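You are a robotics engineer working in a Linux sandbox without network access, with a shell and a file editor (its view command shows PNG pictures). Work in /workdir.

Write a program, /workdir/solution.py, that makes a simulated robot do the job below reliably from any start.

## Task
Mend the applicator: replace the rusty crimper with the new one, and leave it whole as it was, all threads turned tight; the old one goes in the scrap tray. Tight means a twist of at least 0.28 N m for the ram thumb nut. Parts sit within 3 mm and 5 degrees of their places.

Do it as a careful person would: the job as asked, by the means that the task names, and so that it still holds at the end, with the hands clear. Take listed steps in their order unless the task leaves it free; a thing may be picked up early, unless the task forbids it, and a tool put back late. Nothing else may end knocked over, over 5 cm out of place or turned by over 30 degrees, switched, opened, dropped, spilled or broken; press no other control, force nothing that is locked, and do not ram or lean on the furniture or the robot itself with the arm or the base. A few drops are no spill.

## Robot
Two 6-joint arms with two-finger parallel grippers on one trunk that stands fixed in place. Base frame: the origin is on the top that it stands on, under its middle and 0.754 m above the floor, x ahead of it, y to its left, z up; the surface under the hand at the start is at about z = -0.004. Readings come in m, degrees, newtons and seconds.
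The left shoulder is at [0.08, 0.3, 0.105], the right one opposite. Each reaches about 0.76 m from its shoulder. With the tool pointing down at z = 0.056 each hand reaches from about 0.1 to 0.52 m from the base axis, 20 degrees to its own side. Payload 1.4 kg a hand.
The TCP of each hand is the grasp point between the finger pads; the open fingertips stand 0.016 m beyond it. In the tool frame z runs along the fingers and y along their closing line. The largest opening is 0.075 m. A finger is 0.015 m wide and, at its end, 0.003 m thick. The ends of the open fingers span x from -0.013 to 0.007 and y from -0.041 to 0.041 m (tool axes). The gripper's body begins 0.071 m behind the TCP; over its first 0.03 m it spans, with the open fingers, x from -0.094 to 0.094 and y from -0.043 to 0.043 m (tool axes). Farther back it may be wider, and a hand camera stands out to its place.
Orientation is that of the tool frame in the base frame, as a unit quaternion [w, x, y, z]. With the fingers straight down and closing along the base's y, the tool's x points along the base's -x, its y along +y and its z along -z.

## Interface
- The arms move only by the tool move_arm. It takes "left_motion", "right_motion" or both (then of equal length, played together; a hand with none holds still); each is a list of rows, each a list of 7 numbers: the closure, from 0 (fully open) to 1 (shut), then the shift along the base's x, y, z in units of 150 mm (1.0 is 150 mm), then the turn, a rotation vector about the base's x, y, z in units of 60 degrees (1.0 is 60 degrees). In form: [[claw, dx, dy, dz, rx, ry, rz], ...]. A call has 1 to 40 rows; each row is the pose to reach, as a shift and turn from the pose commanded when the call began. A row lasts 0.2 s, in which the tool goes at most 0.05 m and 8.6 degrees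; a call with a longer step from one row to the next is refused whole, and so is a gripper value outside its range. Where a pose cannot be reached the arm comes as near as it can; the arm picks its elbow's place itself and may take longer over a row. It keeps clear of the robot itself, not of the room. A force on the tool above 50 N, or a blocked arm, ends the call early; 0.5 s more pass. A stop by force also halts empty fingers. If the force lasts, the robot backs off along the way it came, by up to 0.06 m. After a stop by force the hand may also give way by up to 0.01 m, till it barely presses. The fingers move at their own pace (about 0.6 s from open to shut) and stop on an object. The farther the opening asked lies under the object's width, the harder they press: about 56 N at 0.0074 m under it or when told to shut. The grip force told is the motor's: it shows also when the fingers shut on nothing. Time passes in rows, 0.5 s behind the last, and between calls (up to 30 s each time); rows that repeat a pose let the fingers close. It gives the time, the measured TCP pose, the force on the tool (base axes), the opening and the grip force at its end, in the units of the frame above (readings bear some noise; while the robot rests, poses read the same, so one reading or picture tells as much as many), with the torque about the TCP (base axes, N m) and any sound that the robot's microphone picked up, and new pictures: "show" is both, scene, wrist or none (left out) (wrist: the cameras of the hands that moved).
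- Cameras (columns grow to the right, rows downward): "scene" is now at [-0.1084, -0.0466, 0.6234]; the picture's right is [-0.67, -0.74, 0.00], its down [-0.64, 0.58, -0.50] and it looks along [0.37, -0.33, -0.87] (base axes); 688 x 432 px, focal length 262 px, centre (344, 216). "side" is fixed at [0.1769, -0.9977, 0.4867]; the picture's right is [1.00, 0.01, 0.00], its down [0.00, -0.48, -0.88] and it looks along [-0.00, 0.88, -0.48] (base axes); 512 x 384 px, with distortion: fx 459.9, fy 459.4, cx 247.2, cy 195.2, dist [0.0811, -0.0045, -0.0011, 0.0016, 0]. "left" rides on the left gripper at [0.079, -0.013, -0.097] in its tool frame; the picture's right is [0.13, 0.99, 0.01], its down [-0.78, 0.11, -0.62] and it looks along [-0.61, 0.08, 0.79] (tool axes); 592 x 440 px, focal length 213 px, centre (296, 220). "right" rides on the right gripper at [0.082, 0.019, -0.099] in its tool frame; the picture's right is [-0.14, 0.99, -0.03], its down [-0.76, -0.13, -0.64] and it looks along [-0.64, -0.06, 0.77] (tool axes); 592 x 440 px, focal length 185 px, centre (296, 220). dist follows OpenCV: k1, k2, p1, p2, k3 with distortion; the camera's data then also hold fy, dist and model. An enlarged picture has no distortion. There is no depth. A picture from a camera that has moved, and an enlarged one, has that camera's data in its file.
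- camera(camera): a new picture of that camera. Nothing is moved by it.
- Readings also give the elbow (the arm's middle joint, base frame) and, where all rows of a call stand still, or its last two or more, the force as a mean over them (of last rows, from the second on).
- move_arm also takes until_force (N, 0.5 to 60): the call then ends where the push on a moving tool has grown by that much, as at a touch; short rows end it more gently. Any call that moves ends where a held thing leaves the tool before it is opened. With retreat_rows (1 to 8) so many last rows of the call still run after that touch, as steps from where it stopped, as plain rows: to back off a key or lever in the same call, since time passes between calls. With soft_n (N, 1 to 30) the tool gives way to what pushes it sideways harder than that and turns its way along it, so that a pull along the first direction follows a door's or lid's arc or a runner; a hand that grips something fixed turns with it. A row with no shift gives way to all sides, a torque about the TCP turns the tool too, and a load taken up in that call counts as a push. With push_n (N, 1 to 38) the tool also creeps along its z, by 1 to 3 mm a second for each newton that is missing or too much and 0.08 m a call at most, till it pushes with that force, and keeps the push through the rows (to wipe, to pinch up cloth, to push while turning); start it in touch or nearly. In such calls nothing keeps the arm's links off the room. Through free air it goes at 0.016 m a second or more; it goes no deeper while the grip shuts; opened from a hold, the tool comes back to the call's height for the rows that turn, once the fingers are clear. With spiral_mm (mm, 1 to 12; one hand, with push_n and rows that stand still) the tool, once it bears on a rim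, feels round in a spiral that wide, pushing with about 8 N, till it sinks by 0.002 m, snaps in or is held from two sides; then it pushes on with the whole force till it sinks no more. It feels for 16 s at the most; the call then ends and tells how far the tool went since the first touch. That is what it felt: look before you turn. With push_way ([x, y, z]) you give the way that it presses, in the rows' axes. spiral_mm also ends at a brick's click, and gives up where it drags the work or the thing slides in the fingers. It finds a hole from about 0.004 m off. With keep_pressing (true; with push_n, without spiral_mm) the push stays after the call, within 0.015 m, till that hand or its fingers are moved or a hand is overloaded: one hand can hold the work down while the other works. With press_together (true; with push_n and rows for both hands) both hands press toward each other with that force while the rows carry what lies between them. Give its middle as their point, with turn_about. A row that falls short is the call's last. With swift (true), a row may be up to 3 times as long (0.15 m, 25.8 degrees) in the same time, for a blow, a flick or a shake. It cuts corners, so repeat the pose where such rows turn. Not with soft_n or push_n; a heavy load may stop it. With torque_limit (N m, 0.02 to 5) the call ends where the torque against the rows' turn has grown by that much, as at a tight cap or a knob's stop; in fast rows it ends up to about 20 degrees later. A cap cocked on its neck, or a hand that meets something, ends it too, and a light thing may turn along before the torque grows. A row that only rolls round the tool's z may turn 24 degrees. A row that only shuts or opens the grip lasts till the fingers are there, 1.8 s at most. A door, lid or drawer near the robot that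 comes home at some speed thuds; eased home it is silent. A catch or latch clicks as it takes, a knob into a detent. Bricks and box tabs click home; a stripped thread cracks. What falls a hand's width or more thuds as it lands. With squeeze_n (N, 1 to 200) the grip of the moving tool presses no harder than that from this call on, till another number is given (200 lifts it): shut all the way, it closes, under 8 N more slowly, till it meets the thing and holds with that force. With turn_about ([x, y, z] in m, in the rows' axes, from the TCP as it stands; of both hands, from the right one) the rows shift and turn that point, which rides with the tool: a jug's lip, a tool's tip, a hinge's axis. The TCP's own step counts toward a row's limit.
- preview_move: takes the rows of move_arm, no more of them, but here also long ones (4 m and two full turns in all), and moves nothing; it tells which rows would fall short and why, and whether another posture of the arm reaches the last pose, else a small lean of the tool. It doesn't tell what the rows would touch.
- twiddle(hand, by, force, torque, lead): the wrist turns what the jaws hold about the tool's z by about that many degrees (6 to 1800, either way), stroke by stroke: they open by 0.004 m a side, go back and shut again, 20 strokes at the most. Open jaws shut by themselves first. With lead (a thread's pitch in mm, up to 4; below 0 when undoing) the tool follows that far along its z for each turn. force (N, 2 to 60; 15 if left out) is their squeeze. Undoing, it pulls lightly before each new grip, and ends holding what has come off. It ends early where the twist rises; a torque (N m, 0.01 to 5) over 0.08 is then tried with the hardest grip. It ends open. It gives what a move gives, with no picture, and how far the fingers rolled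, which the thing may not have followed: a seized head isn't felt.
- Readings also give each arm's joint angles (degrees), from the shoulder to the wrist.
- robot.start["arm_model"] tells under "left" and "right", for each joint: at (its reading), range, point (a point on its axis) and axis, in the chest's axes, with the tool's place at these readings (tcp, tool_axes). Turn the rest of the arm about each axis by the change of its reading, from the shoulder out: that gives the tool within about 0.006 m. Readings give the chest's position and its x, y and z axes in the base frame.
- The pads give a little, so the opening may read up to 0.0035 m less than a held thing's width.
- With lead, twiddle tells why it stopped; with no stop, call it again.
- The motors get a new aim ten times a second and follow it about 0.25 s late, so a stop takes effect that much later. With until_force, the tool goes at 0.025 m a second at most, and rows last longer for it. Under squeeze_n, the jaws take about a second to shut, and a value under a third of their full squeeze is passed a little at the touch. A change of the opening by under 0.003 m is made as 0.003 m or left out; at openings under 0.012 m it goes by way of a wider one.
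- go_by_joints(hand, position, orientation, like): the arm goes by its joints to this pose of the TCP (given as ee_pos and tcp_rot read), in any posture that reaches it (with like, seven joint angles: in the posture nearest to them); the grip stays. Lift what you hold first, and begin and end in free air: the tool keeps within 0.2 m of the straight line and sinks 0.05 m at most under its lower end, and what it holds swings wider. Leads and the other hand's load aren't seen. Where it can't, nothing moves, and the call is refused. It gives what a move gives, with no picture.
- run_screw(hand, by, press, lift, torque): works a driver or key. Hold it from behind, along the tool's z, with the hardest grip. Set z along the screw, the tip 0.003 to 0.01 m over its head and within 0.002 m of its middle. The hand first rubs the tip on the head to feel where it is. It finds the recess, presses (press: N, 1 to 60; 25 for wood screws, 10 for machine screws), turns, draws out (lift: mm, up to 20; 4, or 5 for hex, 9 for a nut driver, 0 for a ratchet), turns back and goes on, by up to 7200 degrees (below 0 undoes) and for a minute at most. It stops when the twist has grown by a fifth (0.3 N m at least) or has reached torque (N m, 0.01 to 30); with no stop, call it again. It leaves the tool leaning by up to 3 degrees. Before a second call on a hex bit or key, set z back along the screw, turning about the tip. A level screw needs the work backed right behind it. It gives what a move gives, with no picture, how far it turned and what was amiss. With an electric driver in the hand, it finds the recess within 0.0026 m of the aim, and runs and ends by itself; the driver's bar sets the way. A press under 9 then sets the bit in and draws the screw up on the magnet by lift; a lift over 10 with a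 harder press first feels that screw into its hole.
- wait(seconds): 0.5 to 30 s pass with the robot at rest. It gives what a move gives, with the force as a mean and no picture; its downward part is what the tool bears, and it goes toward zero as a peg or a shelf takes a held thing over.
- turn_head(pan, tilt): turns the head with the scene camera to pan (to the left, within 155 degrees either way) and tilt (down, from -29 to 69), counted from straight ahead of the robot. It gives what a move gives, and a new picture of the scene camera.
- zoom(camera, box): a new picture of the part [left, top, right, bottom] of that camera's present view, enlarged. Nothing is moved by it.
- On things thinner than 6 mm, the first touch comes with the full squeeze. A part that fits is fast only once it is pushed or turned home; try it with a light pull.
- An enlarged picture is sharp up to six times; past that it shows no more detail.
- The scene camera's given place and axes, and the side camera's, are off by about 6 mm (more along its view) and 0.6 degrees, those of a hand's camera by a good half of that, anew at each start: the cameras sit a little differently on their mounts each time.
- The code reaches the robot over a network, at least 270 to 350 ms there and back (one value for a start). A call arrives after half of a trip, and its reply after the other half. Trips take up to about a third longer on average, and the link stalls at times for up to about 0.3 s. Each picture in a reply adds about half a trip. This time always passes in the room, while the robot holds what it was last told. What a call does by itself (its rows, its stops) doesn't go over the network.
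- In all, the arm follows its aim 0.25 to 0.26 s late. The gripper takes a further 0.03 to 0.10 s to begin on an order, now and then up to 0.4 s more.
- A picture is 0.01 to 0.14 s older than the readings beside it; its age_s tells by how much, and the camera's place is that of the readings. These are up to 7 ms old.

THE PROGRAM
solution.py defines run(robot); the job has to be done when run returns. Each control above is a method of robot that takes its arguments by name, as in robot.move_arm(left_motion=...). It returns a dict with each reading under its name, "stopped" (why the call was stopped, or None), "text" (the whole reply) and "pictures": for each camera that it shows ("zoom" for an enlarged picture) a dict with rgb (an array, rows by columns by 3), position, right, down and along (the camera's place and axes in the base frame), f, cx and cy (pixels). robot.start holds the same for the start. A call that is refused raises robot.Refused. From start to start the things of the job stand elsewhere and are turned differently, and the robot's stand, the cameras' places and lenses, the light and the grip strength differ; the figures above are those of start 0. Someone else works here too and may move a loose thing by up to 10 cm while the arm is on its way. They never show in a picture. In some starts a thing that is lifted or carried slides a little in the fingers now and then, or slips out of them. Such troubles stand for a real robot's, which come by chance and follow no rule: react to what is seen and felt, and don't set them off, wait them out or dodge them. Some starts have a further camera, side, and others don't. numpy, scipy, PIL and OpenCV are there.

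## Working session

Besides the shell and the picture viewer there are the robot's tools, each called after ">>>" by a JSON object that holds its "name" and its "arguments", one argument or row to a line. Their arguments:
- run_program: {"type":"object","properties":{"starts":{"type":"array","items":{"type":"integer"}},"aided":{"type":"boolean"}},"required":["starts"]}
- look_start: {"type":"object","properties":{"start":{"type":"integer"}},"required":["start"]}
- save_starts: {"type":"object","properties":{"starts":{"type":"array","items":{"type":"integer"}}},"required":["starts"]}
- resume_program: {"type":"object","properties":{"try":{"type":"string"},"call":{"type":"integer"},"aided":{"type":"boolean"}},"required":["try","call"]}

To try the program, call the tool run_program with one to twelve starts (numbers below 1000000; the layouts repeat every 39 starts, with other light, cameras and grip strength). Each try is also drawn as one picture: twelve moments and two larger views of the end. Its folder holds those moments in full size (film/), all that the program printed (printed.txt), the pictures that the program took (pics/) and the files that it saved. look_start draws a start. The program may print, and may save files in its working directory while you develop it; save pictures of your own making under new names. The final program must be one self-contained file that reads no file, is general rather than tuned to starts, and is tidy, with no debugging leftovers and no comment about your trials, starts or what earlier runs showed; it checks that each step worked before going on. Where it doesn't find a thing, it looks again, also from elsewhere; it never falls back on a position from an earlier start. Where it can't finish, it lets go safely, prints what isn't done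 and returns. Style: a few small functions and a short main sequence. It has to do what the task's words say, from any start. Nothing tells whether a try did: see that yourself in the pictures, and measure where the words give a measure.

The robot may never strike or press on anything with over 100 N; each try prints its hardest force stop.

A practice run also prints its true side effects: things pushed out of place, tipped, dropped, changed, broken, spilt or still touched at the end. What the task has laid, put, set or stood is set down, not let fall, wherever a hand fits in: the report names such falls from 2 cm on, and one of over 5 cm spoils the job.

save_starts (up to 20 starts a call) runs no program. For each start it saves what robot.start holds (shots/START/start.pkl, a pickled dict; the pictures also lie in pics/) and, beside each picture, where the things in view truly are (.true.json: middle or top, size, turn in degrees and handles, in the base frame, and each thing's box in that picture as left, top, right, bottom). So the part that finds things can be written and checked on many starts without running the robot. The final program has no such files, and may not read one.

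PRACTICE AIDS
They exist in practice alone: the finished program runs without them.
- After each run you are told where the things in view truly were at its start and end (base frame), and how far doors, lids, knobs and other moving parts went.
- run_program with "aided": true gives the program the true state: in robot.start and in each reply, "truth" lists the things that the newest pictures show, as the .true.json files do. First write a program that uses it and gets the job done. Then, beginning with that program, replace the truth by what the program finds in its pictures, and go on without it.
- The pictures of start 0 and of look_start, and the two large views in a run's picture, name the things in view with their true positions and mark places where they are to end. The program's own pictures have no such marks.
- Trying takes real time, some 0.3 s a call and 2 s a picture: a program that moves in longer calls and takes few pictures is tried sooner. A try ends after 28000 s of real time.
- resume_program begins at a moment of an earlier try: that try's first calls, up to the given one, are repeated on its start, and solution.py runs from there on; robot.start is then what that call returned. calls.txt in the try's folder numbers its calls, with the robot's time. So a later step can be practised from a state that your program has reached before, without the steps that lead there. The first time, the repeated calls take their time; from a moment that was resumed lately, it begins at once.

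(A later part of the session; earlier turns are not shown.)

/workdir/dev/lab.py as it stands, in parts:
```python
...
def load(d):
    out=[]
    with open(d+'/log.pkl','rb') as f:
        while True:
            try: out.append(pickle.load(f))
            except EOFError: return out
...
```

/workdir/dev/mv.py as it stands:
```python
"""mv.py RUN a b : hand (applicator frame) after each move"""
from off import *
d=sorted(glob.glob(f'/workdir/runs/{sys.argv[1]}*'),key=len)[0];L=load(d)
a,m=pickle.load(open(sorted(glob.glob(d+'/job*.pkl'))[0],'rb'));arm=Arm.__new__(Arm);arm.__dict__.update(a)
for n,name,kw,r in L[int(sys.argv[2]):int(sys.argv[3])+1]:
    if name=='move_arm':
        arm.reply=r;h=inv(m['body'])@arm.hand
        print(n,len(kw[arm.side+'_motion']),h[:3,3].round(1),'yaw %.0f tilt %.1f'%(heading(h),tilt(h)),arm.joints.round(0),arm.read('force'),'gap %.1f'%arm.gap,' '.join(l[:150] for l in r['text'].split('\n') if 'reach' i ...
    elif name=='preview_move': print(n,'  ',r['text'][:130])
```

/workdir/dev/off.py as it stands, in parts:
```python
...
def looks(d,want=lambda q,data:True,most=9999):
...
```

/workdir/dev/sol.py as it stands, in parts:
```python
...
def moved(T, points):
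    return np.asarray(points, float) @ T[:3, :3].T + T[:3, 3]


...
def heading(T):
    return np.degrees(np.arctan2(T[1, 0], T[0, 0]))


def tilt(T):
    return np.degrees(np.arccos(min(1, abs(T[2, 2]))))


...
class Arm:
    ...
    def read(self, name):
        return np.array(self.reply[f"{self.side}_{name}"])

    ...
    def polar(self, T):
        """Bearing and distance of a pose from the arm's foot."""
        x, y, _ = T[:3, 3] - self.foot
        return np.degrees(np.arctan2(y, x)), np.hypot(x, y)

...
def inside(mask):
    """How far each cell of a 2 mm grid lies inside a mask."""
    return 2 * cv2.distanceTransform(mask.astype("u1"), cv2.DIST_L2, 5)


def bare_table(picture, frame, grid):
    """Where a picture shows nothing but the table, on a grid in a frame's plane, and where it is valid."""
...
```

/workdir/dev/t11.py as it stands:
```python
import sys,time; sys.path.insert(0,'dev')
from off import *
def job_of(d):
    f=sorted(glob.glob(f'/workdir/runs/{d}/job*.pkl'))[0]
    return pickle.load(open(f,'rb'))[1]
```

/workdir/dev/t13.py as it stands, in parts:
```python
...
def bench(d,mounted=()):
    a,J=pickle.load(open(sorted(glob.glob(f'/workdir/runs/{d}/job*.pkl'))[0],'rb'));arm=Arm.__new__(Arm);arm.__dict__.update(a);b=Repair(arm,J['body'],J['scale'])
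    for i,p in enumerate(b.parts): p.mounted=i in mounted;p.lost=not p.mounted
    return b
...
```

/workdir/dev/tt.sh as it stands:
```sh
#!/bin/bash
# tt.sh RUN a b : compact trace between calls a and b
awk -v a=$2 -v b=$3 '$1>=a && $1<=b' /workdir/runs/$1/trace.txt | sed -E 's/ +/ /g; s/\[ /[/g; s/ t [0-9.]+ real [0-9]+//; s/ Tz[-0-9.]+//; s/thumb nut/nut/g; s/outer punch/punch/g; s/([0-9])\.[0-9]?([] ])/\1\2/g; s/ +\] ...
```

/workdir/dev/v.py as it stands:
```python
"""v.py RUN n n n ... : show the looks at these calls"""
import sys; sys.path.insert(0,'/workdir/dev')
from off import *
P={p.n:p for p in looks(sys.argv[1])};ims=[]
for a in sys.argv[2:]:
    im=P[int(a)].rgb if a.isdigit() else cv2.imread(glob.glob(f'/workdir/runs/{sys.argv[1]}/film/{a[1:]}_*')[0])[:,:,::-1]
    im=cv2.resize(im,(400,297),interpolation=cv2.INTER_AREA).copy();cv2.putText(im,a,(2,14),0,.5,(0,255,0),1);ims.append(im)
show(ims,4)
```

>>> {"name": "run_program", "arguments": {
  "starts": [1010,1011,1012,1013],
  "aided": true
}}

```text
start 1010: the program ran to its end; ended at 3435 s after 1808 calls; force stops 0; side effects: none; picture: runs/029_start1010/film.png
truly, at the start (base frame, m): crimper middle [0.242, 0.191, 0.014], turned -120.0 degrees; blue spacer middle [0.272, 0.357, 0.039], turned -92.0 degrees; outer punch middle [0.271, 0.343, 0.047], turned -92.0 degrees; clamp plate middle [0.272, 0.357, 0.055], turned -92.0 degrees; ram thumb nut middle [0.273, 0.382, 0.066], turned -92.0 degrees; ram thumb nut middle [0.271, 0.332, 0.067], turned 66.0 degrees; rusty crimper middle [0.271, 0.34, 0.031], turned -92.0 degrees; scrap tray top [0.177, 0.584, 0.001], turned -102.0 degrees; leaflet middle [0.559, 0.35, 0.121], turned -106.0 degrees; crimper rest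 middle [0.244, 0.195, 0.003], turned -120.0 degrees; anvils bin middle [0.633, -0.286, 0.057], turned -91.0 degrees; dowels bin middle [0.639, -0.125, 0.057], turned -92.0 degrees; spacers bin middle [0.645, 0.037, 0.057], turned -93.0 degrees; scrap tray middle [0.177, 0.584, 0.01], turned -102.0 degrees
truly, at the end (base frame, m): 
clamp@160:43 clamp@203:51 clamp@254:46 outer@300:67 outer@367:112 outer@479:69 blue @548:68 blue @616:69 blue @685:FAIL the blue spacer was not found thumb@839:FAIL no free place was found thumb@1318:49 thumb@1367:FAIL no free place was found

start 1011: the program ran to its end; ended at 5555 s after 2995 calls; force stops 0; side effects: none; picture: runs/029_start1011/film.png
truly, at the start (base frame, m): crimper middle [0.292, 0.128, 0.016], turned 125.0 degrees; blue spacer middle [0.238, 0.357, 0.044], turned -96.0 degrees; outer punch middle [0.237, 0.342, 0.052], turned -96.0 degrees; clamp plate middle [0.238, 0.357, 0.061], turned -96.0 degrees; ram thumb nut middle [0.241, 0.383, 0.073], turned 64.0 degrees; ram thumb nut middle [0.235, 0.331, 0.073], turned -96.0 degrees; rusty crimper middle [0.236, 0.339, 0.035], turned -96.0 degrees; scrap tray top [0.309, 0.591, 0.003], turned -67.0 degrees; leaflet middle [0.507, 0.331, 0.142], turned -95.0 degrees; anvils bin middle [0.559, -0.307, 0.058], turned -95.0 degrees; crimper rest middle [0.279, 0.147, 0.006], turned -95.0 degrees; dowels bin middle [0.575, -0.146, 0.058], turned -95.0 degrees; scrap tray middle [0.309, 0.591, 0.013], turned -67.0 degrees; spacers bin middle [0.591, 0.015, 0.058], turned -96.0 degrees; guides bin middle [0.651, 0.624, 0.058], turned -96.0 degrees
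truly, at the end (base frame, m): crimper middle [0.292, 0.128, 0.016], turned 125.0 degrees; blue spacer middle [0.208, 0.559, 0.003], turned 85.0 degrees; outer punch middle [0.352, 0.244, 0.003], turned -99.0 degrees; clamp plate middle [0.36, 0.441, 0.003], turned -95.0 degrees; ram thumb nut middle [0.003, 0.412, 0.012], turned -59.0 degrees; ram thumb nut middle [0.381, 0.327, 0.007], turned 70.0 degrees; rusty crimper middle [0.236, 0.34, 0.035], turned -97.0 degrees; scrap tray top [0.309, 0.591, 0.003], turned -67.0 degrees; anvils bin middle [0.559, -0.307, 0.058], turned -95.0 degrees; scrap tray middle [0.309, 0.591, 0.013], turned -67.0 degrees; dowels bin middle [0.575, -0.146, 0.058], turned -95.0 degrees; spacers bin middle [0.589, 0.006, 0.058], turned -94.0 degrees; crimper rest middle [0.279, 0.147, 0.006], turned -95.0 degrees; leaflet middle [0.563, 0.324, 0.142], turned -85.0 degrees
clamp@160:66 clamp@226:187 clamp@413:47 outer@460:43 outer@503:47 outer@550:49 blue @599:61 blue @660:FAIL the blue spacer could not be grasped thumb@1821:65 thumb@1886:88 thumb@1974:88 thumb@2062:132 thumb@2194:76 thumb@2270:FAIL the thumb nut was not found

start 1012: the program ran to its end; ended at 4568 s after 2301 calls; force stops 1, the hardest at 50 N; side effects: none; picture: runs/029_start1012/film.png
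truly, at the start (base frame, m): crimper middle [0.146, -0.471, 0.015], turned -81.0 degrees; blue spacer middle [0.245, -0.328, 0.044], turned -92.0 degrees; outer punch middle [0.244, -0.343, 0.052], turned -92.0 degrees; clamp plate middle [0.245, -0.328, 0.061], turned -92.0 degrees; ram thumb nut middle [0.246, -0.301, 0.074], turned 63.0 degrees; ram thumb nut middle [0.244, -0.355, 0.075], turned 176.0 degrees; rusty crimper middle [0.244, -0.346, 0.035], turned -92.0 degrees; scrap tray top [0.124, -0.033, 0.003], turned -86.0 degrees; leaflet middle [0.425, -0.329, 0.122], turned -92.0 degrees; crimper rest middle [0.16, -0.473, 0.005], turned -72.0 degrees; shims bin middle [0.651, 0.29, 0.062], turned -92.0 degrees; pawls bin middle [0.646, 0.128, 0.062], turned -93.0 degrees; scrap tray middle [0.124, -0.033, 0.014], turned -86.0 degrees; washers bin middle [0.661, 0.599, 0.062], turned -91.0 degrees; guides bin middle [0.64, -0.034, 0.062], turned -92.0 degrees
truly, at the end (base frame, m): crimper middle [0.146, -0.469, 0.015], turned -80.0 degrees; blue spacer middle [0.211, -0.575, 0.003], turned -92.0 degrees; outer punch middle [0.271, -0.562, 0.003], turned -92.0 degrees; clamp plate middle [0.345, -0.159, 0.003], turned 88.0 degrees; ram thumb nut middle [0.321, -0.462, 0.007], turned -168.0 degrees; ram thumb nut middle [0.349, -0.404, 0.007], turned 133.0 degrees; rusty crimper middle [0.244, -0.346, 0.035], turned -92.0 degrees; scrap tray top [0.124, -0.033, 0.003], turned -86.0 degrees; scrap tray middle [0.124, -0.033, 0.014], turned -86.0 degrees; shims bin middle [0.651, 0.29, 0.062], turned -92.0 degrees; pawls bin middle [0.646, 0.128, 0.062], turned -93.0 degrees; leaflet middle [0.493, -0.339, 0.122], turned -97.0 degrees; crimper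 rest middle [0.158, -0.479, 0.005], turned -74.0 degrees; washers bin middle [0.661, 0.599, 0.062], turned -91.0 degrees; guides bin middle [0.64, -0.034, 0.062], turned -92.0 degrees
clamp@171:47 clamp@218:111 clamp@329:187 outer@516:45 outer@561:44 outer@605:192 blue @797:44 blue @841:756 blue @1597:167 thumb@1764:107 thumb@1871:53 thumb@1924:90 thumb@2014:97 thumb@2111:96 thumb@2207:94

start 1013: the program ran to its end; ended at 3296 s after 1722 calls; force stops 0; side effects: none; picture: runs/029_start1013/film.png
truly, at the start (base frame, m): crimper middle [0.13, 0.173, 0.014], turned -89.0 degrees; blue spacer middle [0.247, 0.341, 0.038], turned -92.0 degrees; outer punch middle [0.246, 0.327, 0.046], turned -92.0 degrees; clamp plate middle [0.247, 0.341, 0.054], turned -92.0 degrees; ram thumb nut middle [0.247, 0.366, 0.066], turned -119.0 degrees; ram thumb nut middle [0.246, 0.316, 0.067], turned 113.0 degrees; rusty crimper middle [0.246, 0.324, 0.03], turned -92.0 degrees; scrap tray top [0.292, 0.621, 0.0], turned -106.0 degrees; leaflet middle [0.516, 0.332, 0.129], turned -93.0 degrees; anvils bin middle [0.609, -0.302, 0.054], turned -91.0 degrees; dowels bin middle [0.615, -0.14, 0.054], turned -92.0 degrees; crimper rest middle [0.118, 0.178, 0.003], turned -90.0 degrees; scrap tray middle [0.292, 0.621, 0.011], turned -106.0 degrees; spacers bin middle [0.62, 0.022, 0.054], turned -93.0 degrees; guides bin middle [0.642, 0.633, 0.054], turned -93.0 degrees
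truly, at the end (base frame, m): crimper middle [0.13, 0.173, 0.014], turned -89.0 degrees; blue spacer middle [0.369, 0.401, 0.0], turned 9.0 degrees; outer punch middle [0.309, 0.129, 0.0], turned -92.0 degrees; clamp plate middle [0.346, 0.234, 0.0], turned -109.0 degrees; ram thumb nut middle [0.249, 0.191, 0.003], turned 69.0 degrees; ram thumb nut middle [0.346, 0.326, 0.003], turned -136.0 degrees; rusty crimper middle [0.246, 0.324, 0.03], turned -93.0 degrees; scrap tray top [0.292, 0.621, 0.0], turned -106.0 degrees; anvils bin middle [0.609, -0.302, 0.054], turned -91.0 degrees; scrap tray middle [0.292, 0.621, 0.011], turned -106.0 degrees; dowels bin middle [0.615, -0.14, 0.054], turned -92.0 degrees; crimper rest middle [0.118, 0.178, 0.003], turned -90.0 degrees; leaflet middle [0.517, 0.332, 0.129], turned -93.0 degrees; spacers bin middle [0.62, 0.022, 0.054], turned -93.0 degrees
clamp@137:65 clamp@202:47 clamp@249:44 outer@293:100 outer@393:47 outer@440:47 blue @487:FAIL the blue spacer could not be grasped thumb@1107:65 thumb@1172:97 thumb@1269:116 thumb@1385:139 thumb@1524:69 thumb@1593:129
```

```bash
cd /workdir; F='r72\|slide\|settle\|confirm\|> find\|free_place'; dev/tt.sh 029_start1010 700 725 | head -24; echo; dev/tt.sh 029_start1011 670 900 | grep -v "$F" | head -40; echo; dev/tt.sh 029_start1013 500 700 | grep -v "$F" | head -30
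```

```text
 700 settle [-0 0 0 0 0 0] F[1 -1 -0] gap35.8
 702 close_on blue spacer gap -1 [0 0 16] yaw -0 tilt 0.1
 704 DROPPED blue spacer 18
 706 > lay_aside blue spacer
 712 free_place blue spacer [-182 35 0 0 0 0]
 712 > find blue spacer
 716 spot blue spacer r72 0.72 face 0 [20 83 28 -0 -0 -29]
 717 spot blue spacer r40 0.48 face 0 [18 86 26 3 -6 -31]
 717 confirm blue spacer False

 675 close_on blue spacer gap -1 [-0 -1 16] yaw 0 tilt 0.6
 677 DROPPED blue spacer 83
 679 > lay_aside blue spacer
 689 spot blue spacer r40 1.00 face 0 [-62 -118 -1 -0 0 69]
 691 spot blue spacer r40 0.99 face 0 [-62 -117 -1 0 -0 69]
 691 > fetch blue spacer
 693 choose_hold blue spacer None
 698 choose_hold blue spacer [25 0 16] yaw 180 tilt 0.0
 712 spot blue spacer r40 0.98 face 0 [-61 -119 -0 0 -0 69]
 719 close_on blue spacer gap -0 [24 -0 16] yaw 180 tilt 0.3
 719 > set_down
 724 spot blue spacer r40 0.96 face 0 [-129 -91 1 -0 0 -179]
 725 choose_hold blue spacer None
 726 choose_hold blue spacer [0 0 16] yaw 180 tilt 0.0
 735 spot blue spacer r40 0.41 face 0 [-177 -97 0 -0 0 -178]
 740 spot blue spacer r40 1.00 face 0 [-189 -97 0 -0 0 -179]
 742 spot blue spacer r40 0.99 face 0 [-191 -97 -0 -0 -0 -178]
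 743 choose_hold blue spacer None
 744 choose_hold blue spacer [0 0 16] yaw 180 tilt 0.0
 756 spot blue spacer r40 0.98 face 0 [-189 -97 1 -0 0 -178]
 761 close_on blue spacer gap -1 [-1 0 16] yaw 180 tilt 0.1
 761 > set_down
 766 spot blue spacer r40 1.00 face 0 [242 -10 1 -0 -0 0]
 767 choose_hold blue spacer None
 768 choose_hold blue spacer [0 0 16] yaw 180 tilt 0.0
 783 spot blue spacer r40 1.00 face 0 [243 -11 1 0 -0 0]
 789 close_on blue spacer gap -1 [-0 -1 15] yaw -180 tilt 0.1
 789 > set_down
 794 spot blue spacer r40 0.97 face 0 [-86 -93 0 0 -0 179]
 795 choose_hold blue spacer None
 796 choose_hold blue spacer [0 0 16] yaw 180 tilt 0.0
 810 spot blue spacer r40 0.99 face 0 [-86 -94 0 0 -0 179]
 814 close_on blue spacer gap -1 [-1 0 16] yaw 180 tilt 0.3
 814 > set_down
 819 spot blue spacer r40 0.98 face 0 [214 -67 1 0 -0 0]
 820 choose_hold blue spacer None
 821 choose_hold blue spacer [0 0 16] yaw 180 tilt 0.0
 836 spot blue spacer r40 0.98 face 0 [214 -68 1 0 -0 -0]
 840 close_on blue spacer gap -1 [-1 -0 15] yaw -180 tilt 0.4
 840 > set_down

 501 close_on blue spacer gap -1 [-0 -0 16] yaw 0 tilt 0.1
 501 > lift_off blue spacer
 504 DROPPED blue spacer 50
 506 > lay_aside blue spacer
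 516 spot blue spacer r40 1.00 face 0 [-61 120 -0 0 0 -79]
 518 spot blue spacer r40 1.00 face 0 [-61 121 0 0 0 -79]
 518 > fetch blue spacer
 519 choose_hold blue spacer None
 520 choose_hold blue spacer [0 0 16] yaw -20 tilt 0.0
 528 spot blue spacer r40 0.00 face None None
 533 spot blue spacer r40 0.99 face 0 [-62 121 0 0 0 -79]
 535 spot blue spacer r40 1.00 face 0 [-60 119 1 0 0 -79]
 536 choose_hold blue spacer None
 537 choose_hold blue spacer [0 0 16] yaw -20 tilt 0.0
 545 spot blue spacer r40 0.59 face 1 [-76 119 1 -0 0 -79]
 550 spot blue spacer r40 1.00 face 0 [-62 121 0 0 0 -79]
 552 spot blue spacer r40 1.00 face 0 [-60 119 1 0 0 -79]
 553 choose_hold blue spacer None
 554 choose_hold blue spacer [0 0 16] yaw -20 tilt 0.0
 562 spot blue spacer r40 0.99 face 0 [-61 119 1 0 0 -79]
 573 !! close_on blue spacer the blue spacer is not between the fingers
 573 !! fetch blue spacer the blue spacer is not between the fingers
 573 !! lay_aside blue spacer the blue spacer is not between the fingers
 573 > lay_aside blue spacer
 583 spot blue spacer r40 1.00 face 0 [-65 121 0 0 0 -78]
 585 spot blue spacer r40 0.42 face 0 [-58 121 0 9 -7 -88]
 587 spot blue spacer r40 1.00 face 0 [-66 122 -0 0 0 -78]
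 587 > fetch blue spacer
 589 choose_hold blue spacer [0 0 16] yaw 0 tilt 0.0
 590 choose_hold blue spacer [25 0 16] yaw 0 tilt 0.0
```

```bash
cd /workdir; F='r72\|confirm\|> find'; dev/tt.sh 029_start1011 679 730 | grep  "free_place";  dev/tt.sh 029_start1013 554 720 | grep -v "$F" | grep -v "!! [fl]\|> [fl]"| head -50; cd dev; python v.py 029_start1010 717 ; cp m.png m1.png;  python v.py 029_start1013 528 545 562; python -c "
import cv2,numpy as np
cv2.imwrite('m.png',np.hstack([cv2.imread('m1.png')[:,:400],cv2.imread('m.png')[:,:1200]]))"
```

```text
 685 free_place blue spacer [-130 -92 0 0 0 0]
 710 free_place blue spacer [-130 -92 0 0 0 180]
 554 choose_hold blue spacer [0 0 16] yaw -20 tilt 0.0
 560 free_place blue spacer [-145 90 0 0 0 -0]
 562 spot blue spacer r40 0.99 face 0 [-61 119 1 0 0 -79]
 567 settle [-0 -0 0 0 -0 -0] F[-0 0 0] gap47.9
 573 !! close_on blue spacer the blue spacer is not between the fingers
 579 free_place blue spacer [-145 90 0 0 0 -0]
 583 spot blue spacer r40 1.00 face 0 [-65 121 0 0 0 -78]
 585 spot blue spacer r40 0.42 face 0 [-58 121 0 9 -7 -88]
 587 spot blue spacer r40 1.00 face 0 [-66 122 -0 0 0 -78]
 589 choose_hold blue spacer [0 0 16] yaw 0 tilt 0.0
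 590 choose_hold blue spacer [25 0 16] yaw 0 tilt 0.0
 596 free_place blue spacer [-145 90 0 0 0 -0]
 598 spot blue spacer r40 0.45 face 1 [-56 121 1 -0 0 -78]
 603 spot blue spacer r40 1.00 face 0 [-63 122 1 0 0 -79]
 605 spot blue spacer r40 0.98 face 0 [-63 120 0 0 0 -79]
 606 choose_hold blue spacer None
 607 choose_hold blue spacer [0 0 16] yaw 20 tilt 0.0
 613 free_place blue spacer [-145 90 0 0 0 -0]
 615 spot blue spacer r40 0.39 face 0 [-58 120 2 6 -6 -85]
 620 spot blue spacer r40 0.99 face 0 [-63 122 0 0 0 -79]
 622 spot blue spacer r40 0.39 face 0 [-58 122 -1 11 -8 -88]
 624 spot blue spacer r40 1.00 face 0 [-66 122 -0 0 0 -78]
 626 choose_hold blue spacer [0 0 16] yaw 0 tilt 0.0
 627 choose_hold blue spacer [0 0 16] yaw 20 tilt 0.0
 633 free_place blue spacer [-145 90 0 0 0 -0]
 635 spot blue spacer r40 0.36 face 0 [-57 120 -0 0 0 -95]
 640 spot blue spacer r40 0.99 face 0 [-63 122 0 0 0 -79]
 642 spot blue spacer r40 0.41 face 0 [-57 122 -1 0 0 -95]
 644 spot blue spacer r40 1.00 face 0 [-66 122 -0 0 0 -78]
 646 choose_hold blue spacer [0 0 16] yaw 0 tilt 0.0
 647 choose_hold blue spacer [25 0 16] yaw 0 tilt 0.0
 653 free_place blue spacer [-145 90 0 0 0 -0]
 655 spot blue spacer r40 0.40 face 1 [-57 123 1 -0 0 -78]
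 660 spot blue spacer r40 0.99 face 0 [-63 122 0 0 0 -79]
 662 spot blue spacer r40 0.41 face 0 [-56 120 0 -0 -0 -95]
 664 spot blue spacer r40 1.00 face 0 [-66 122 -0 0 0 -78]
 666 choose_hold blue spacer [0 0 16] yaw 0 tilt 0.0
 667 choose_hold blue spacer [0 0 16] yaw 20 tilt 0.0
 673 free_place blue spacer [-145 90 0 0 0 -0]
 675 spot blue spacer r40 0.36 face 0 [-56 120 0 0 0 -95]
 680 spot blue spacer r40 1.00 face 0 [-63 122 0 0 0 -79]
 682 spot blue spacer r40 0.53 face 0 [-60 119 2 3 -3 -83]
 684 spot blue spacer r40 1.00 face 0 [-66 122 -0 0 0 -78]
 686 choose_hold blue spacer [0 0 16] yaw 0 tilt 0.0
 687 choose_hold blue spacer [0 0 16] yaw 20 tilt 0.0
 693 free_place blue spacer [-145 90 0 0 0 -0]
 695 spot blue spacer r40 0.00 face None None
 701 free_place blue spacer [-145 90 0 0 0 -0]
 705 spot blue spacer r40 0.99 face 0 [-65 121 0 0 0 -78]
 707 spot blue spacer r40 0.44 face 0 [-58 122 -0 10 -7 -88]
```

View /workdir/dev/m.png

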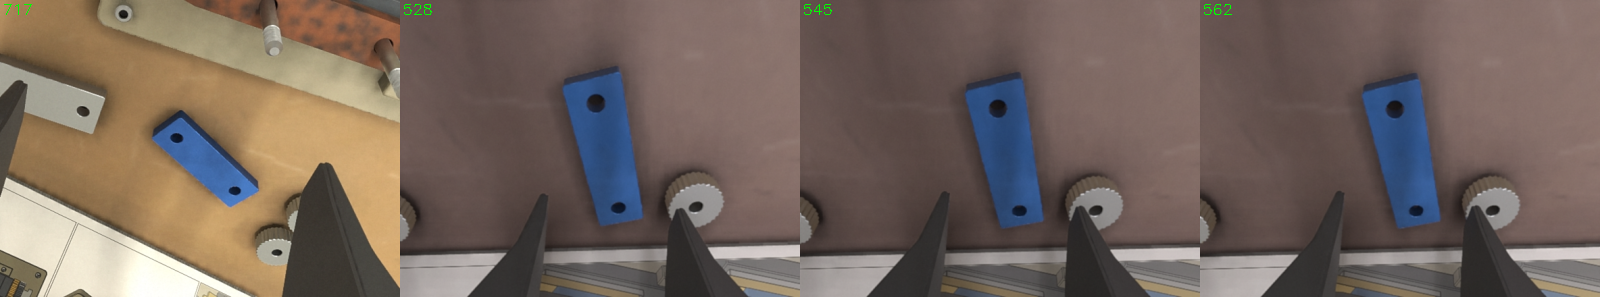

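```bash
cd /workdir; F='r72\|confirm\|> find\|free_place\|settle\|!! [fl]\|> [fl]'; dev/tt.sh 029_start1012 855 1130 | grep -v "$F" | head -44; echo; cd dev; python mv.py 029_start1010 880 925 | cut -c1-120 | sed 's/left hand would fall short//' | head -30
```

```text
 856 spot blue spacer r40 0.98 face 0 [247 -26 0 0 -0 -1]
 861 close_on blue spacer gap -1 [-0 0 16] yaw 180 tilt 0.1
 861 > set_down
 866 spot blue spacer r40 0.99 face 0 [197 -151 0 0 -0 0]
 867 choose_hold blue spacer None
 868 choose_hold blue spacer [0 0 16] yaw 180 tilt 0.0
 877 spot blue spacer r40 0.98 face 0 [197 -152 -0 0 -0 -0]
 884 close_on blue spacer gap -1 [-0 -1 16] yaw 180 tilt 0.1
 884 > set_down
 889 spot blue spacer r40 0.98 face 0 [247 -26 0 0 -0 0]
 890 choose_hold blue spacer None
 891 choose_hold blue spacer [0 0 16] yaw 180 tilt 0.0
 900 spot blue spacer r40 0.98 face 0 [249 -28 0 0 -0 -0]
 905 close_on blue spacer gap -1 [0 -0 16] yaw 180 tilt 0.2
 905 > set_down
 910 spot blue spacer r40 0.98 face 0 [274 -86 0 0 -0 -0]
 911 choose_hold blue spacer None
 912 choose_hold blue spacer [0 0 16] yaw 180 tilt 0.0
 921 spot blue spacer r40 0.99 face 0 [275 -87 0 0 -0 -0]
 928 close_on blue spacer gap -1 [-0 0 16] yaw -180 tilt 0.2
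 928 > set_down
 933 spot blue spacer r40 0.99 face 0 [247 -26 0 0 -0 -0]
 934 choose_hold blue spacer None
 935 choose_hold blue spacer [0 0 16] yaw 180 tilt 0.0
 944 spot blue spacer r40 0.98 face 0 [249 -27 0 0 -0 -0]
 949 close_on blue spacer gap -1 [0 -0 16] yaw 180 tilt 0.2
 949 > set_down
 954 spot blue spacer r40 0.99 face 0 [159 -202 -0 0 -0 0]
 955 choose_hold blue spacer None
 956 choose_hold blue spacer [0 0 16] yaw 180 tilt 0.0
 965 spot blue spacer r40 0.97 face 0 [159 -204 -0 0 -0 -0]
 969 close_on blue spacer gap -1 [-1 0 16] yaw 180 tilt 0.1
 969 > set_down
 974 spot blue spacer r40 0.97 face 0 [249 -26 1 0 -0 -0]
 975 choose_hold blue spacer None
 976 choose_hold blue spacer [0 0 16] yaw 180 tilt 0.0
 985 spot blue spacer r40 0.98 face 0 [249 -26 0 0 -0 -0]
 989 close_on blue spacer gap -1 [-0 -0 16] yaw -180 tilt 0.1
 989 > set_down
 994 spot blue spacer r40 0.99 face 0 [287 -137 0 0 -0 0]
 995 choose_hold blue spacer None
 996 choose_hold blue spacer [0 0 16] yaw 180 tilt 0.0
1005 spot blue spacer r40 0.96 face 0 [287 -139 -0 0 -0 -0]
1010 close_on blue spacer gap -1 [-0 -0 17] yaw 180 tilt 0.2

882 11 [-16.5  58.  209.5] yaw -71 tilt 15.4 [-16.  -3.  87.  76.  90.   1.] [-1.9 -1.  -2.9] gap 74.9 
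884    every row is in reach
885 7 [-24.2  71.6 148.6] yaw -71 tilt 0.6 [-17.  11.  87.  77.  90.   1.] [-2.1 -0.9 -2.8] gap 74.9 
887    every row is in reach
888    every row is in reach
889    every row is in reach
890 27 [47.2 60.7 54.1] yaw -179 tilt 0.8 [  7.  -2. 122.  54.  89. -82.] [ 0.1 -0.7  1.2] gap 39.0 
892 4 [48.1 56.9 32.3] yaw -179 tilt 0.4 [  8.   0. 126.  50.  89. -83.] [-3.   0.5  0.2] gap 39.0 
893 14 [48.6 58.3 31.6] yaw -179 tilt 0.3 [  8.   1. 126.  50.  89. -83.] [-0.6 -0.2  0.2] gap 39.0 
894 7 [48.6 57.7 25. ] yaw -180 tilt 0.4 [  8.   1. 127.  48.  89. -83.] [ 0.7 -0.4  8.4] gap 39.0 
895 2 [48.5 53.9 25.2] yaw -179 tilt 1.1 [  8.   1. 127.  49.  89. -82.] [-0.8 -1.6  7.2] gap 29.4 
896 6 [48.2 53.9 24.9] yaw -179 tilt 1.0 [  8.   1. 127.  49.  89. -82.] [-1.4 -1.5  9.7] gap 29.4 
897 2 [48.2 60.2 25.3] yaw -179 tilt 0.6 [  8.   1. 127.  48.  89. -83.] [ 1.1 -1.2  9.8] gap 12.5 
898 2 [47.8 68.  26. ] yaw -180 tilt 2.4 [  8.   1. 127.  46.  90. -83.] [ 0.2 -1.8  8.6] gap 39.4 
899 8 [47.9 69.3 52.3] yaw -180 tilt 2.8 [  8.  -2. 123.  52.  90. -83.] [-0.6  0.1 -2.6] gap 39.4 
900 26 [-23.7  71.1 150.4] yaw -71 tilt 0.9 [-17.  11.  87.  78.  90.   1.] [-1.7 -0.4 -1.4] gap 39.4 
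901 2 [-24.3  71.2 150.3] yaw -71 tilt 0.4 [-17.  11.  86.  78.  90.   1.] [-1.4 -0.7 -0.7] gap 74.9 
903    every row is in reach
904 9 [ 57.9   2.3 150.6] yaw -87 tilt 0.3 [ -0.  -6. 105.  78.  90.   1.] [1.9 1.  1.6] gap 74.9 
908 11 [-16.7  57.1 208.6] yaw -72 tilt 15.3 [-16.  -3.  88.  76.  90.   1.] [-2.1 -0.4 -1.9] gap 74.9 
910    every row is in reach
911 7 [-24.2  71.7 149.3] yaw -71 tilt 0.7 [-17.  11.  87.  77.  90.   1.] [-2.5 -0.6 -1.8] gap 74.9 
913    : row 17, 18 (row 17: the arm would meet the robot's body; short by 0.032 m and 0.0 deg
914    : row 16, 17 (row 16: the arm would meet the robot's body; short by 0.047 m and 0.0 deg
915    : row 15, 16, 17, 18 (row 15: the arm would meet the robot's body; short by 0.02 m and 
916 9 [ 59.    2.8 150.2] yaw -88 tilt 0.2 [ -0.  -6. 105.  78.  90.   1.] [1.5 0.5 1. ] gap 74.9 
918    : row 12, 13 (row 12: the arm would meet the robot's body; short by 0.028 m and 0.0 deg
919    : row 11, 12 (row 11: the arm would meet the robot's body; short by 0.044 m and 0.0 deg
920    : row 10, 11, 12, 13 (row 10: the arm would meet the robot's body; short by 0.018 m and
921 11 [-16.9  57.5 209.4] yaw -71 tilt 15.3 [-16.  -3.  87.  76.  90.   1.] [-0.7 -1.  -1.1] gap 74.9 
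```

```bash
cd /workdir/dev; cat mv.py | head -20; for n in 867 890 911; do python mv.py 029_start1012 $n $n | cut -c1-200; done; python mv.py 029_start1011 725 725; python mv.py 029_start1011 767 767; cd ..; dev/tt.sh 029_start1012 841 856; dev/tt.sh 029_start1010 860 900 | grep -v r72;  dev/tt.sh 029_start1010 1385 1410 | grep -v r72; cd dev; python v.py 029_start1010 891 f08 f09 f11
```

```text
"""mv.py RUN a b : hand (applicator frame) after each move"""
from off import *
d=sorted(glob.glob(f'/workdir/runs/{sys.argv[1]}*'),key=len)[0];L=load(d)
a,m=pickle.load(open(sorted(glob.glob(d+'/job*.pkl'))[0],'rb'));arm=Arm.__new__(Arm);arm.__dict__.update(a)
for n,name,kw,r in L[int(sys.argv[2]):int(sys.argv[3])+1]:
    if name=='move_arm':
        arm.reply=r;h=inv(m['body'])@arm.hand
        print(n,len(kw[arm.side+'_motion']),h[:3,3].round(1),'yaw %.0f tilt %.1f'%(heading(h),tilt(h)),arm.joints.round(0),arm.read('force'),'gap %.1f'%arm.gap,' '.join(l[:150] for l in r['text'].split('\n') if 'reach' in l or 'stopped' in l))
    elif name=='preview_move': print(n,'  ',r['text'][:130])
867    every row is in reach
890    every row is in reach
911    every row is in reach
725    every row is in reach
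767    every row is in reach
 846 free_place blue spacer [-193 33 0 0 0 -0]
 846 > fetch blue spacer
 847 choose_hold blue spacer None
 848 choose_hold blue spacer [0 0 16] yaw 180 tilt 0.0
 854 free_place blue spacer [199 -152 0 0 0 -0]
 856 spot blue spacer r40 0.98 face 0 [247 -26 0 0 -0 -1]
 862 choose_hold nut [-0 -3 20] yaw -90 tilt 0.0
 864 spot nut r40 0.99 face 0 [-54 152 1 0 0 -0]
 867 settle [0 0 0 -0 -0 -0] F[0 -0 -0] gap39.0
 869 close_on nut gap -1 [0 -3 23] yaw -90 tilt 0.1
 871 DROPPED nut 59
 873 > lay_aside nut
 877 free_place nut [-166 52 0 -0 -0 -180]
 877 > find nut
 881 spot nut r40 0.89 face 2 [52 58 1 0 0 0]
 883 spot nut r40 0.80 face 2 [50 59 1 -0 0 0]
 883 confirm nut True
 883 > fetch nut
 884 choose_hold nut [-3 0 18] yaw 180 tilt 0.0
 884 > turn_over nut
 891 spot nut r40 0.71 face 2 [51 58 1 -0 0 0]
 893 settle [-0 0 -0 -0 0 0] F[-0 -0 0] gap39.0
 899 !! close_on nut the nut is not between the fingers
 899 !! turn_over nut the nut is not between the fingers
 899 !! fetch nut the nut is not between the fingers
 899 !! lay_aside nut the nut is not between the fingers
 899 > lay_aside nut
1386 > lay_aside nut
1390 free_place nut [-71 94 0 0 0 0]
1390 > find nut
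1394 spot nut r40 0.91 face 2 [48 57 1 0 -0 -0]
1396 spot nut r40 0.78 face 2 [47 57 0 -0 0 -0]
1396 confirm nut True
1396 > fetch nut
1397 choose_hold nut [-3 0 18] yaw 180 tilt 0.0
1397 > turn_over nut
1404 spot nut r40 0.77 face 2 [48 57 1 -0 0 -0]
1406 settle [-0 0 -0 0 0 0] F[1 -0 0] gap39.0
```

View /workdir/dev/m.png

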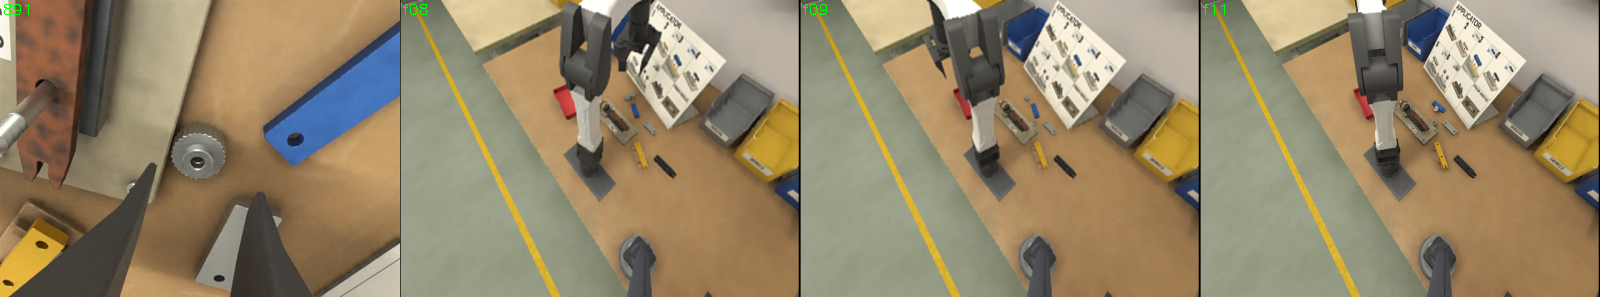

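```bash
cd /workdir/dev; cat > t22.py <<'E'
"""leaflet's foot (applicator y at x=0) over a run, from the whole pictures; and the hand's deepest overhang between them"""
from t13 import *
d=sys.argv[1];b=bench(d);L=load('/workdir/runs/'+d)
def want(q,c):
    r=b.arm.polar(q['hand']);return abs(c['f']-b.arm.lens['f'])<1 and q['tag'].startswith(('free','turn_over')) and abs(r[0]-b.arm.polar(b.body)[0])<3 and q['hand'][2,3]<170
last=None;n0=0
for p in looks(d,want,150):
    g=np.arange(-300,300,2.);bare,_=bare_table(p,b.body,g);r=inside(bare)>5
    y=np.median([g[np.nonzero(r[:280,u])[0].max()] for u in range(138,163,2) if r[:280,u].any()])+7
    if last is None or abs(y-last)>5:
        print('call',n0,'-',p.n,'foot',last,'->',y)
        if last is not None:
            out=[]
            for n,name,kw,rr in L[n0:p.n]:
                if name=='move_arm':
                    b.arm.reply=rr;h=inv(b.body)@b.arm.hand;c=moved(h,[(-94,0,-71),(94,0,-71),(-44,43,-71),(-44,-43,-71)]);o=(c[:,1]-last-.47*c[:,2]).max()
                    out.append((round(o),n,h[:3,3].round().astype(int).tolist(),round(heading(h)),round(tilt(h)),b.arm.read('force').round().astype(int).tolist()))
            for o in sorted(out)[::-1][:3]: print('    ',*o)
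    last=y;n0=p.n
E
python t22.py 029_start1011; python t22.py 029_start1012; grep -B6 "follow stopped.*force" ../runs/029_start1012/trace.txt | cut -c1-140
```

```text
call 0 - 37 foot None -> 161.0
call 327 - 383 foot 161.0 -> 175.0
     95 363 [213, 219, 49] -93 1 [1, 0, 8]
     95 362 [212, 219, 50] -93 0 [-2, 0, 1]
     92 361 [211, 219, 55] -93 0 [-4, 2, -1]
call 383 - 417 foot 175.0 -> 167.0
     -15 394 [40, 156, 18] -180 2 [-3, -1, 0]
     -18 407 [15, 155, 17] -179 0 [1, 0, 2]
     -18 406 [15, 155, 18] -179 0 [0, -1, 1]
call 436 - 464 foot 171.0 -> 165.0
     -54 456 [-92, 114, 17] 0 1 [2, 1, 5]
     -58 457 [-92, 109, 17] 0 2 [-1, 2, 5]
     -62 455 [-94, 115, 35] 0 0 [2, 0, 0]
call 482 - 507 foot 169.0 -> 113.0
     -11 500 [48, 155, 17] 180 1 [-1, 0, 4]
     -11 499 [48, 156, 18] -180 1 [1, 1, 5]
     -18 498 [48, 158, 35] 180 0 [0, 0, 0]
call 507 - 528 foot 113.0 -> 149.0
     44 519 [48, 155, 17] 180 0 [0, 0, 3]
     44 518 [49, 156, 18] 180 0 [0, 1, 1]
     39 517 [49, 156, 29] 180 0 [1, 0, 0]
call 528 - 554 foot 149.0 -> 171.0
     29 544 [41, 159, 17] -34 0 [0, 0, 2]
     28 543 [40, 159, 18] -34 0 [1, 0, 1]
     24 542 [40, 159, 29] -34 1 [0, 0, 0]
call 554 - 575 foot 171.0 -> 155.0
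     -121 574 [-27, 69, 152] -67 0 [-2, -1, -1]
     -121 573 [-27, 68, 152] -67 0 [-2, 0, -2]
     -159 569 [27, 55, 115] -180 1 [-2, 0, -2]
call 575 - 603 foot 155.0 -> 163.0
     35 593 [34, 180, 17] -167 0 [-1, 0, 2]
     35 592 [34, 180, 17] -167 0 [0, 0, 0]
     32 590 [35, 181, 29] -167 0 [2, 0, 0]
call 603 - 623 foot 163.0 -> 171.0
     -113 622 [-28, 69, 153] -67 0 [-2, -2, -2]
     -113 621 [-28, 69, 152] -67 0 [-2, -1, -2]
     -180 612 [0, 0, 57] 180 0 [-1, 0, 0]
call 731 - 748 foot 163.0 -> 173.0
     -116 747 [-32, 69, 156] -66 1 [-1, 0, 1]
     -251 737 [-76, -46, 149] -39 1 [0, -1, -1]
     -252 736 [-77, -47, 149] -38 1 [0, 1, -1]
call 801 - 826 foot 165.0 -> 171.0
     -114 825 [-28, 69, 152] -67 0 [-2, -1, 0]
     -114 824 [-28, 69, 152] -67 0 [-3, -2, -3]
     -232 817 [214, -69, 17] 180 1 [2, 0, 3]
call 826 - 850 foot 171.0 -> 165.0
     -118 849 [-29, 69, 149] -66 1 [1, 0, -1]
     -118 848 [-28, 69, 149] -66 1 [-1, 0, -2]
     -216 843 [-187, -43, 18] 0 2 [2, 0, 6]
call 884 - 911 foot 167.0 -> 159.0
     -116 910 [-30, 68, 149] -66 1 [1, 0, -1]
     -116 909 [-30, 68, 149] -66 1 [2, 0, 0]
     -217 901 [-188, -52, 17] 0 0 [0, 2, 4]
call 911 - 937 foot 159.0 -> 165.0
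     -111 936 [-32, 68, 153] -66 0 [-2, 0, -1]
     -112 935 [-32, 67, 152] -66 1 [-2, -1, -1]
     -212 925 [-189, -54, 17] 0 0 [0, 0, 2]
call 1046 - 1072 foot 165.0 -> 157.0
     -113 1071 [-31, 68, 148] -66 1 [0, 0, -1]
     -113 1070 [-31, 68, 148] -66 1 [0, 0, -1]
     -211 1062 [-197, -48, 17] 0 0 [-1, 1, 3]
call 1072 - 1098 foot 157.0 -> 165.0
     -109 1097 [-31, 68, 152] -66 0 [-2, 0, -1]
     -109 1096 [-31, 68, 152] -66 1 [0, 0, 0]
     -206 1086 [-198, -51, 17] 0 0 [0, 0, 2]
call 1098 - 1124 foot 165.0 -> 157.0
     -113 1122 [-32, 69, 148] -66 0 [0, 0, -1]
     -114 1123 [-32, 68, 148] -66 0 [-2, 2, -2]
     -208 1115 [-198, -43, 17] 0 1 [0, 2, 5]
call 1124 - 1151 foot 157.0 -> 167.0
     -108 1150 [-30, 68, 152] -67 0 [-2, -1, -2]
     -110 1149 [-31, 67, 152] -66 1 [-2, 0, -1]
     -206 1139 [-199, -50, 17] 0 0 [1, 0, 2]
call 1183 - 1210 foot 161.0 -> 167.0
     -112 1209 [-30, 68, 153] -66 0 [-2, -1, -1]
     -113 1208 [-30, 68, 153] -66 0 [-2, -1, -2]
     -209 1197 [-197, -50, 17] 0 0 [1, 2, 1]
call 1210 - 1236 foot 167.0 -> 161.0
     -115 1235 [-31, 69, 149] -66 1 [-1, 0, -2]
     -115 1234 [-31, 69, 149] -66 0 [-1, 0, -1]
     -209 1227 [-197, -42, 18] 0 1 [0, 0, 4]
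call 1290 - 1316 foot 161.0 -> 169.0
     -112 1315 [-31, 68, 152] -66 0 [-2, 0, -1]
     -113 1314 [-31, 68, 151] -66 1 [-2, -1, -3]
     -210 1304 [-199, -50, 17] 0 0 [-1, 0, 4]
call 1316 - 1340 foot 169.0 -> 161.0
     -117 1339 [-30, 69, 150] -66 0 [-1, 0, -2]
     -117 1338 [-30, 68, 148] -66 1 [0, 0, -1]
     -211 1333 [-196, -42, 17] 0 1 [1, 2, 6]
call 1372 - 1398 foot 165.0 -> 159.0
     -113 1397 [-31, 69, 149] -66 0 [-1, 0, -2]
     -113 1396 [-31, 69, 149] -66 1 [-1, 0, -2]
     -207 1389 [-197, -43, 17] 0 1 [0, -1, 4]
call 1398 - 1424 foot 159.0 -> 167.0
     -111 1423 [-31, 68, 152] -66 0 [-1, 0, 0]
     -111 1422 [-31, 68, 152] -66 0 [-2, 0, -1]
     -206 1412 [-198, -49, 17] 0 0 [0, -1, 1]
call 1424 - 1450 foot 167.0 -> 159.0
     -116 1449 [-32, 68, 150] -66 0 [0, 0, -1]
     -116 1448 [-31, 68, 149] -66 1 [-1, 0, 0]
     -211 1440 [-196, -46, 17] 0 0 [0, 0, 4]
call 1450 - 1477 foot 159.0 -> 165.0
     -111 1476 [-31, 67, 152] -66 0 [-3, 0, -1]
     -112 1475 [-31, 67, 152] -66 1 [-3, -1, -2]
     -208 1465 [-198, -50, 17] 0 0 [-1, 0, 1]
call 1477 - 1501 foot 165.0 -> 159.0
     -113 1500 [-31, 68, 148] -66 1 [-1, 0, -1]
     -113 1499 [-31, 68, 148] -66 1 [-1, 1, -1]
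     -207 1494 [-197, -41, 17] 0 1 [1, 1, 5]
call 1507 - 1533 foot 157.0 -> 165.0
     -109 1532 [-32, 68, 152] -66 0 [-1, 0, -2]
     -109 1531 [-31, 68, 152] -66 0 [-2, 0, -2]
     -204 1521 [-198, -48, 17] 0 0 [0, 0, 1]
call 1533 - 1560 foot 165.0 -> 159.0
     -114 1559 [-31, 68, 150] -66 0 [1, 1, 0]
     -114 1558 [-31, 68, 149] -66 1 [-1, 1, -2]
     -210 1550 [-196, -47, 17] 0 0 [-1, 2, 4]
call 1560 - 1586 foot 159.0 -> 165.0
     -111 1585 [-31, 69, 153] -66 0 [-1, 0, -1]
     -111 1584 [-31, 68, 153] -66 0 [-2, 0, -1]
     -206 1574 [-197, -49, 17] 0 0 [0, 2, 4]
call 1612 - 1638 foot 161.0 -> 167.0
     -114 1637 [-31, 68, 154] -66 1 [-2, 0, -1]
     -114 1636 [-31, 68, 154] -66 0 [-1, 0, -1]
     -210 1626 [-196, -50, 17] 1 0 [1, -1, 1]
call 1638 - 1663 foot 167.0 -> 159.0
     -114 1661 [-31, 69, 148] -66 1 [0, 1, -1]
     -115 1662 [-31, 69, 149] -66 1 [0, 0, 0]
     -212 1656 [-197, -46, 17] 0 0 [-1, 0, 1]
call 1669 - 1695 foot 159.0 -> 165.0
     -111 1694 [-31, 68, 153] -66 0 [-3, 0, -1]
     -112 1693 [-31, 67, 152] -66 1 [-2, 0, -2]
     -206 1683 [-197, -48, 17] 0 0 [-1, -1, 2]
call 1721 - 1747 foot 161.0 -> 167.0
     -114 1746 [-31, 67, 154] -66 0 [-2, 1, -1]
     -114 1745 [-31, 67, 153] -66 0 [-3, -2, -3]
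     -208 1734 [-198, -49, 17] 0 0 [0, -1, 0]
call 1747 - 1774 foot 167.0 -> 157.0
     -115 1772 [-31, 68, 148] -66 1 [-1, 1, -2]
     -116 1773 [-31, 68, 149] -66 1 [0, -1, -1]
     -211 1765 [-197, -44, 17] 0 1 [-1, -2, 3]
call 1774 - 1801 foot 157.0 -> 163.0
     -110 1800 [-30, 67, 153] -66 0 [-2, -1, 0]
     -111 1799 [-31, 66, 153] -66 1 [-3, -1, -1]
     -204 1789 [-197, -49, 17] 0 0 [0, 0, 2]
call 1801 - 1823 foot 163.0 -> 157.0
     -113 1822 [-31, 68, 150] -66 1 [0, 0, -2]
     -113 1821 [-31, 68, 150] -66 1 [-2, 0, -2]
     -209 1817 [-196, -48, 17] 0 0 [-2, 1, 5]
call 1823 - 1859 foot 157.0 -> 171.0
     -13 1852 [-43, 144, 21] 180 0 [-1, 1, 0]
     -13 1851 [-43, 144, 21] -180 0 [0, 0, 1]
     -18 1850 [-44, 144, 33] -180 0 [0, 0, 0]
call 1859 - 1888 foot 171.0 -> 129.0
     -28 1883 [15, 143, 20] -180 0 [0, 0, 2]
     -28 1882 [15, 143, 20] -180 0 [0, 1, 5]
     -35 1881 [15, 145, 38] 180 1 [0, -1, 1]
call 1888 - 1908 foot 129.0 -> 171.0
     14 1901 [15, 142, 20] -180 0 [-1, 0, 1]
     14 1900 [15, 143, 21] -180 0 [1, 0, 1]
     8 1899 [16, 144, 33] 180 0 [1, -1, -1]
call 1918 - 1976 foot 173.0 -> 159.0
     -38 1971 [25, 134, 19] -180 0 [1, 1, 2]
     -39 1970 [25, 133, 21] -180 0 [0, 0, 5]
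     -46 1969 [25, 135, 38] -180 1 [1, 0, 0]
call 1976 - 1996 foot 159.0 -> 169.0
     -27 1989 [26, 132, 21] 180 0 [0, 0, 0]
     -27 1988 [26, 132, 21] 180 0 [0, 0, 1]
     -32 1987 [25, 133, 33] -180 0 [-2, 0, 0]
call 2006 - 2064 foot 169.0 -> 125.0
     -24 2059 [14, 144, 20] -180 0 [0, 0, 1]
     -24 2058 [14, 144, 20] -180 0 [-1, 0, 4]
     -31 2057 [14, 147, 38] -179 1 [2, 1, 0]
call 2103 - 2113 foot 127.0 -> 171.0
     -77 2112 [-29, 72, 157] -67 1 [1, 0, 1]
     -113 2105 [51, 26, 154] -84 0 [1, 0, 1]
     -130 2109 [-28, 73, 213] -67 15 [1, 0, 2]
call 2113 - 2130 foot 171.0 -> 129.0
     -106 2126 [30, 72, 27] -180 3 [1, -1, 8]
     -111 2125 [31, 63, 27] -180 1 [0, -1, 10]
     -113 2122 [32, 61, 26] 180 0 [1, -2, 11]
call 2225 - 2272 foot 137.0 -> 127.0
     -88 2271 [-29, 68, 153] -67 0 [-1, -1, -1]
     -88 2270 [-29, 68, 153] -67 0 [0, 0, 0]
     -103 2264 [133, 35, 81] -131 1 [1, 1, 1]
call 2272 - 2291 foot 127.0 -> 133.0
     -78 2290 [-29, 68, 153] -67 0 [-2, 0, -2]
     -79 2289 [-30, 68, 152] -67 1 [-2, 1, -1]
     -131 2284 [203, -4, 21] -180 0 [0, 0, 0]
call 2552 - 2867 foot 125.0 -> 133.0
     60 2555 [135, 130, 38] -79 8 [1, 0, 2]
     12 2608 [156, 134, 25] -169 2 [-1, -1, 4]
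     11 2611 [157, 132, 26] -169 0 [-1, 0, 1]
call 0 - 50 foot None -> 85.0
call 427 - 453 foot 99.0 -> 127.0
     -33 452 [10, 74, 148] -98 1 [1, 0, -1]
     -33 451 [10, 74, 148] -98 1 [0, -1, -2]
     -55 444 [223, 42, 18] -180 0 [0, 0, 0]
call 565 - 584 foot 129.0 -> 83.0
     -69 583 [11, 74, 154] -98 0 [-3, 0, -1]
     -69 582 [11, 74, 154] -98 0 [-3, 0, -1]
     -92 575 [214, 36, 17] 180 0 [1, 0, 3]
call 584 - 609 foot 83.0 -> 129.0
     22 599 [-8, 105, 17] 179 0 [0, 0, 3]
     22 598 [-8, 105, 17] 179 0 [0, 0, 2]
     18 597 [-7, 106, 28] 179 0 [1, 0, 0]
call 1374 - 1400 foot 129.0 -> 135.0
     -64 1399 [10, 75, 149] -97 0 [0, 1, -2]
     -64 1398 [10, 75, 148] -97 0 [-1, 0, -1]
     -78 1390 [-263, 49, 16] 0 1 [-2, -2, 2]
call 1705 - 1738 foot 133.0 -> 127.0
     -23 1729 [-75, 109, 17] 0 0 [1, 0, 2]
     -23 1728 [-74, 108, 17] 0 0 [0, 0, 2]
     -25 1718 [-74, 107, 17] -180 1 [0, -1, 2]
call 1738 - 1766 foot 127.0 -> 135.0
     4 1758 [-56, 126, 17] -176 0 [-1, 0, 2]
     3 1757 [-56, 125, 17] -176 0 [0, 0, 6]
     3 1756 [-56, 125, 17] -176 0 [1, 0, 2]
call 1794 - 1815 foot 133.0 -> 149.0
     10 1812 [-13, 100, 27] -109 0 [-1, 2, 0]
     10 1811 [-14, 100, 27] -109 0 [-1, 0, 2]
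     6 1810 [-13, 100, 33] -109 0 [-5, 1, 5]
numpy/_core/fromnumeric.py:3860: RuntimeWarning: Mean of empty slice.
  return _methods._mean(a, axis=axis, dtype=dtype,
numpy/_core/_methods.py:144: RuntimeWarning: invalid value encountered in scalar divide
  ret = ret.dtype.type(ret / rcount)
```

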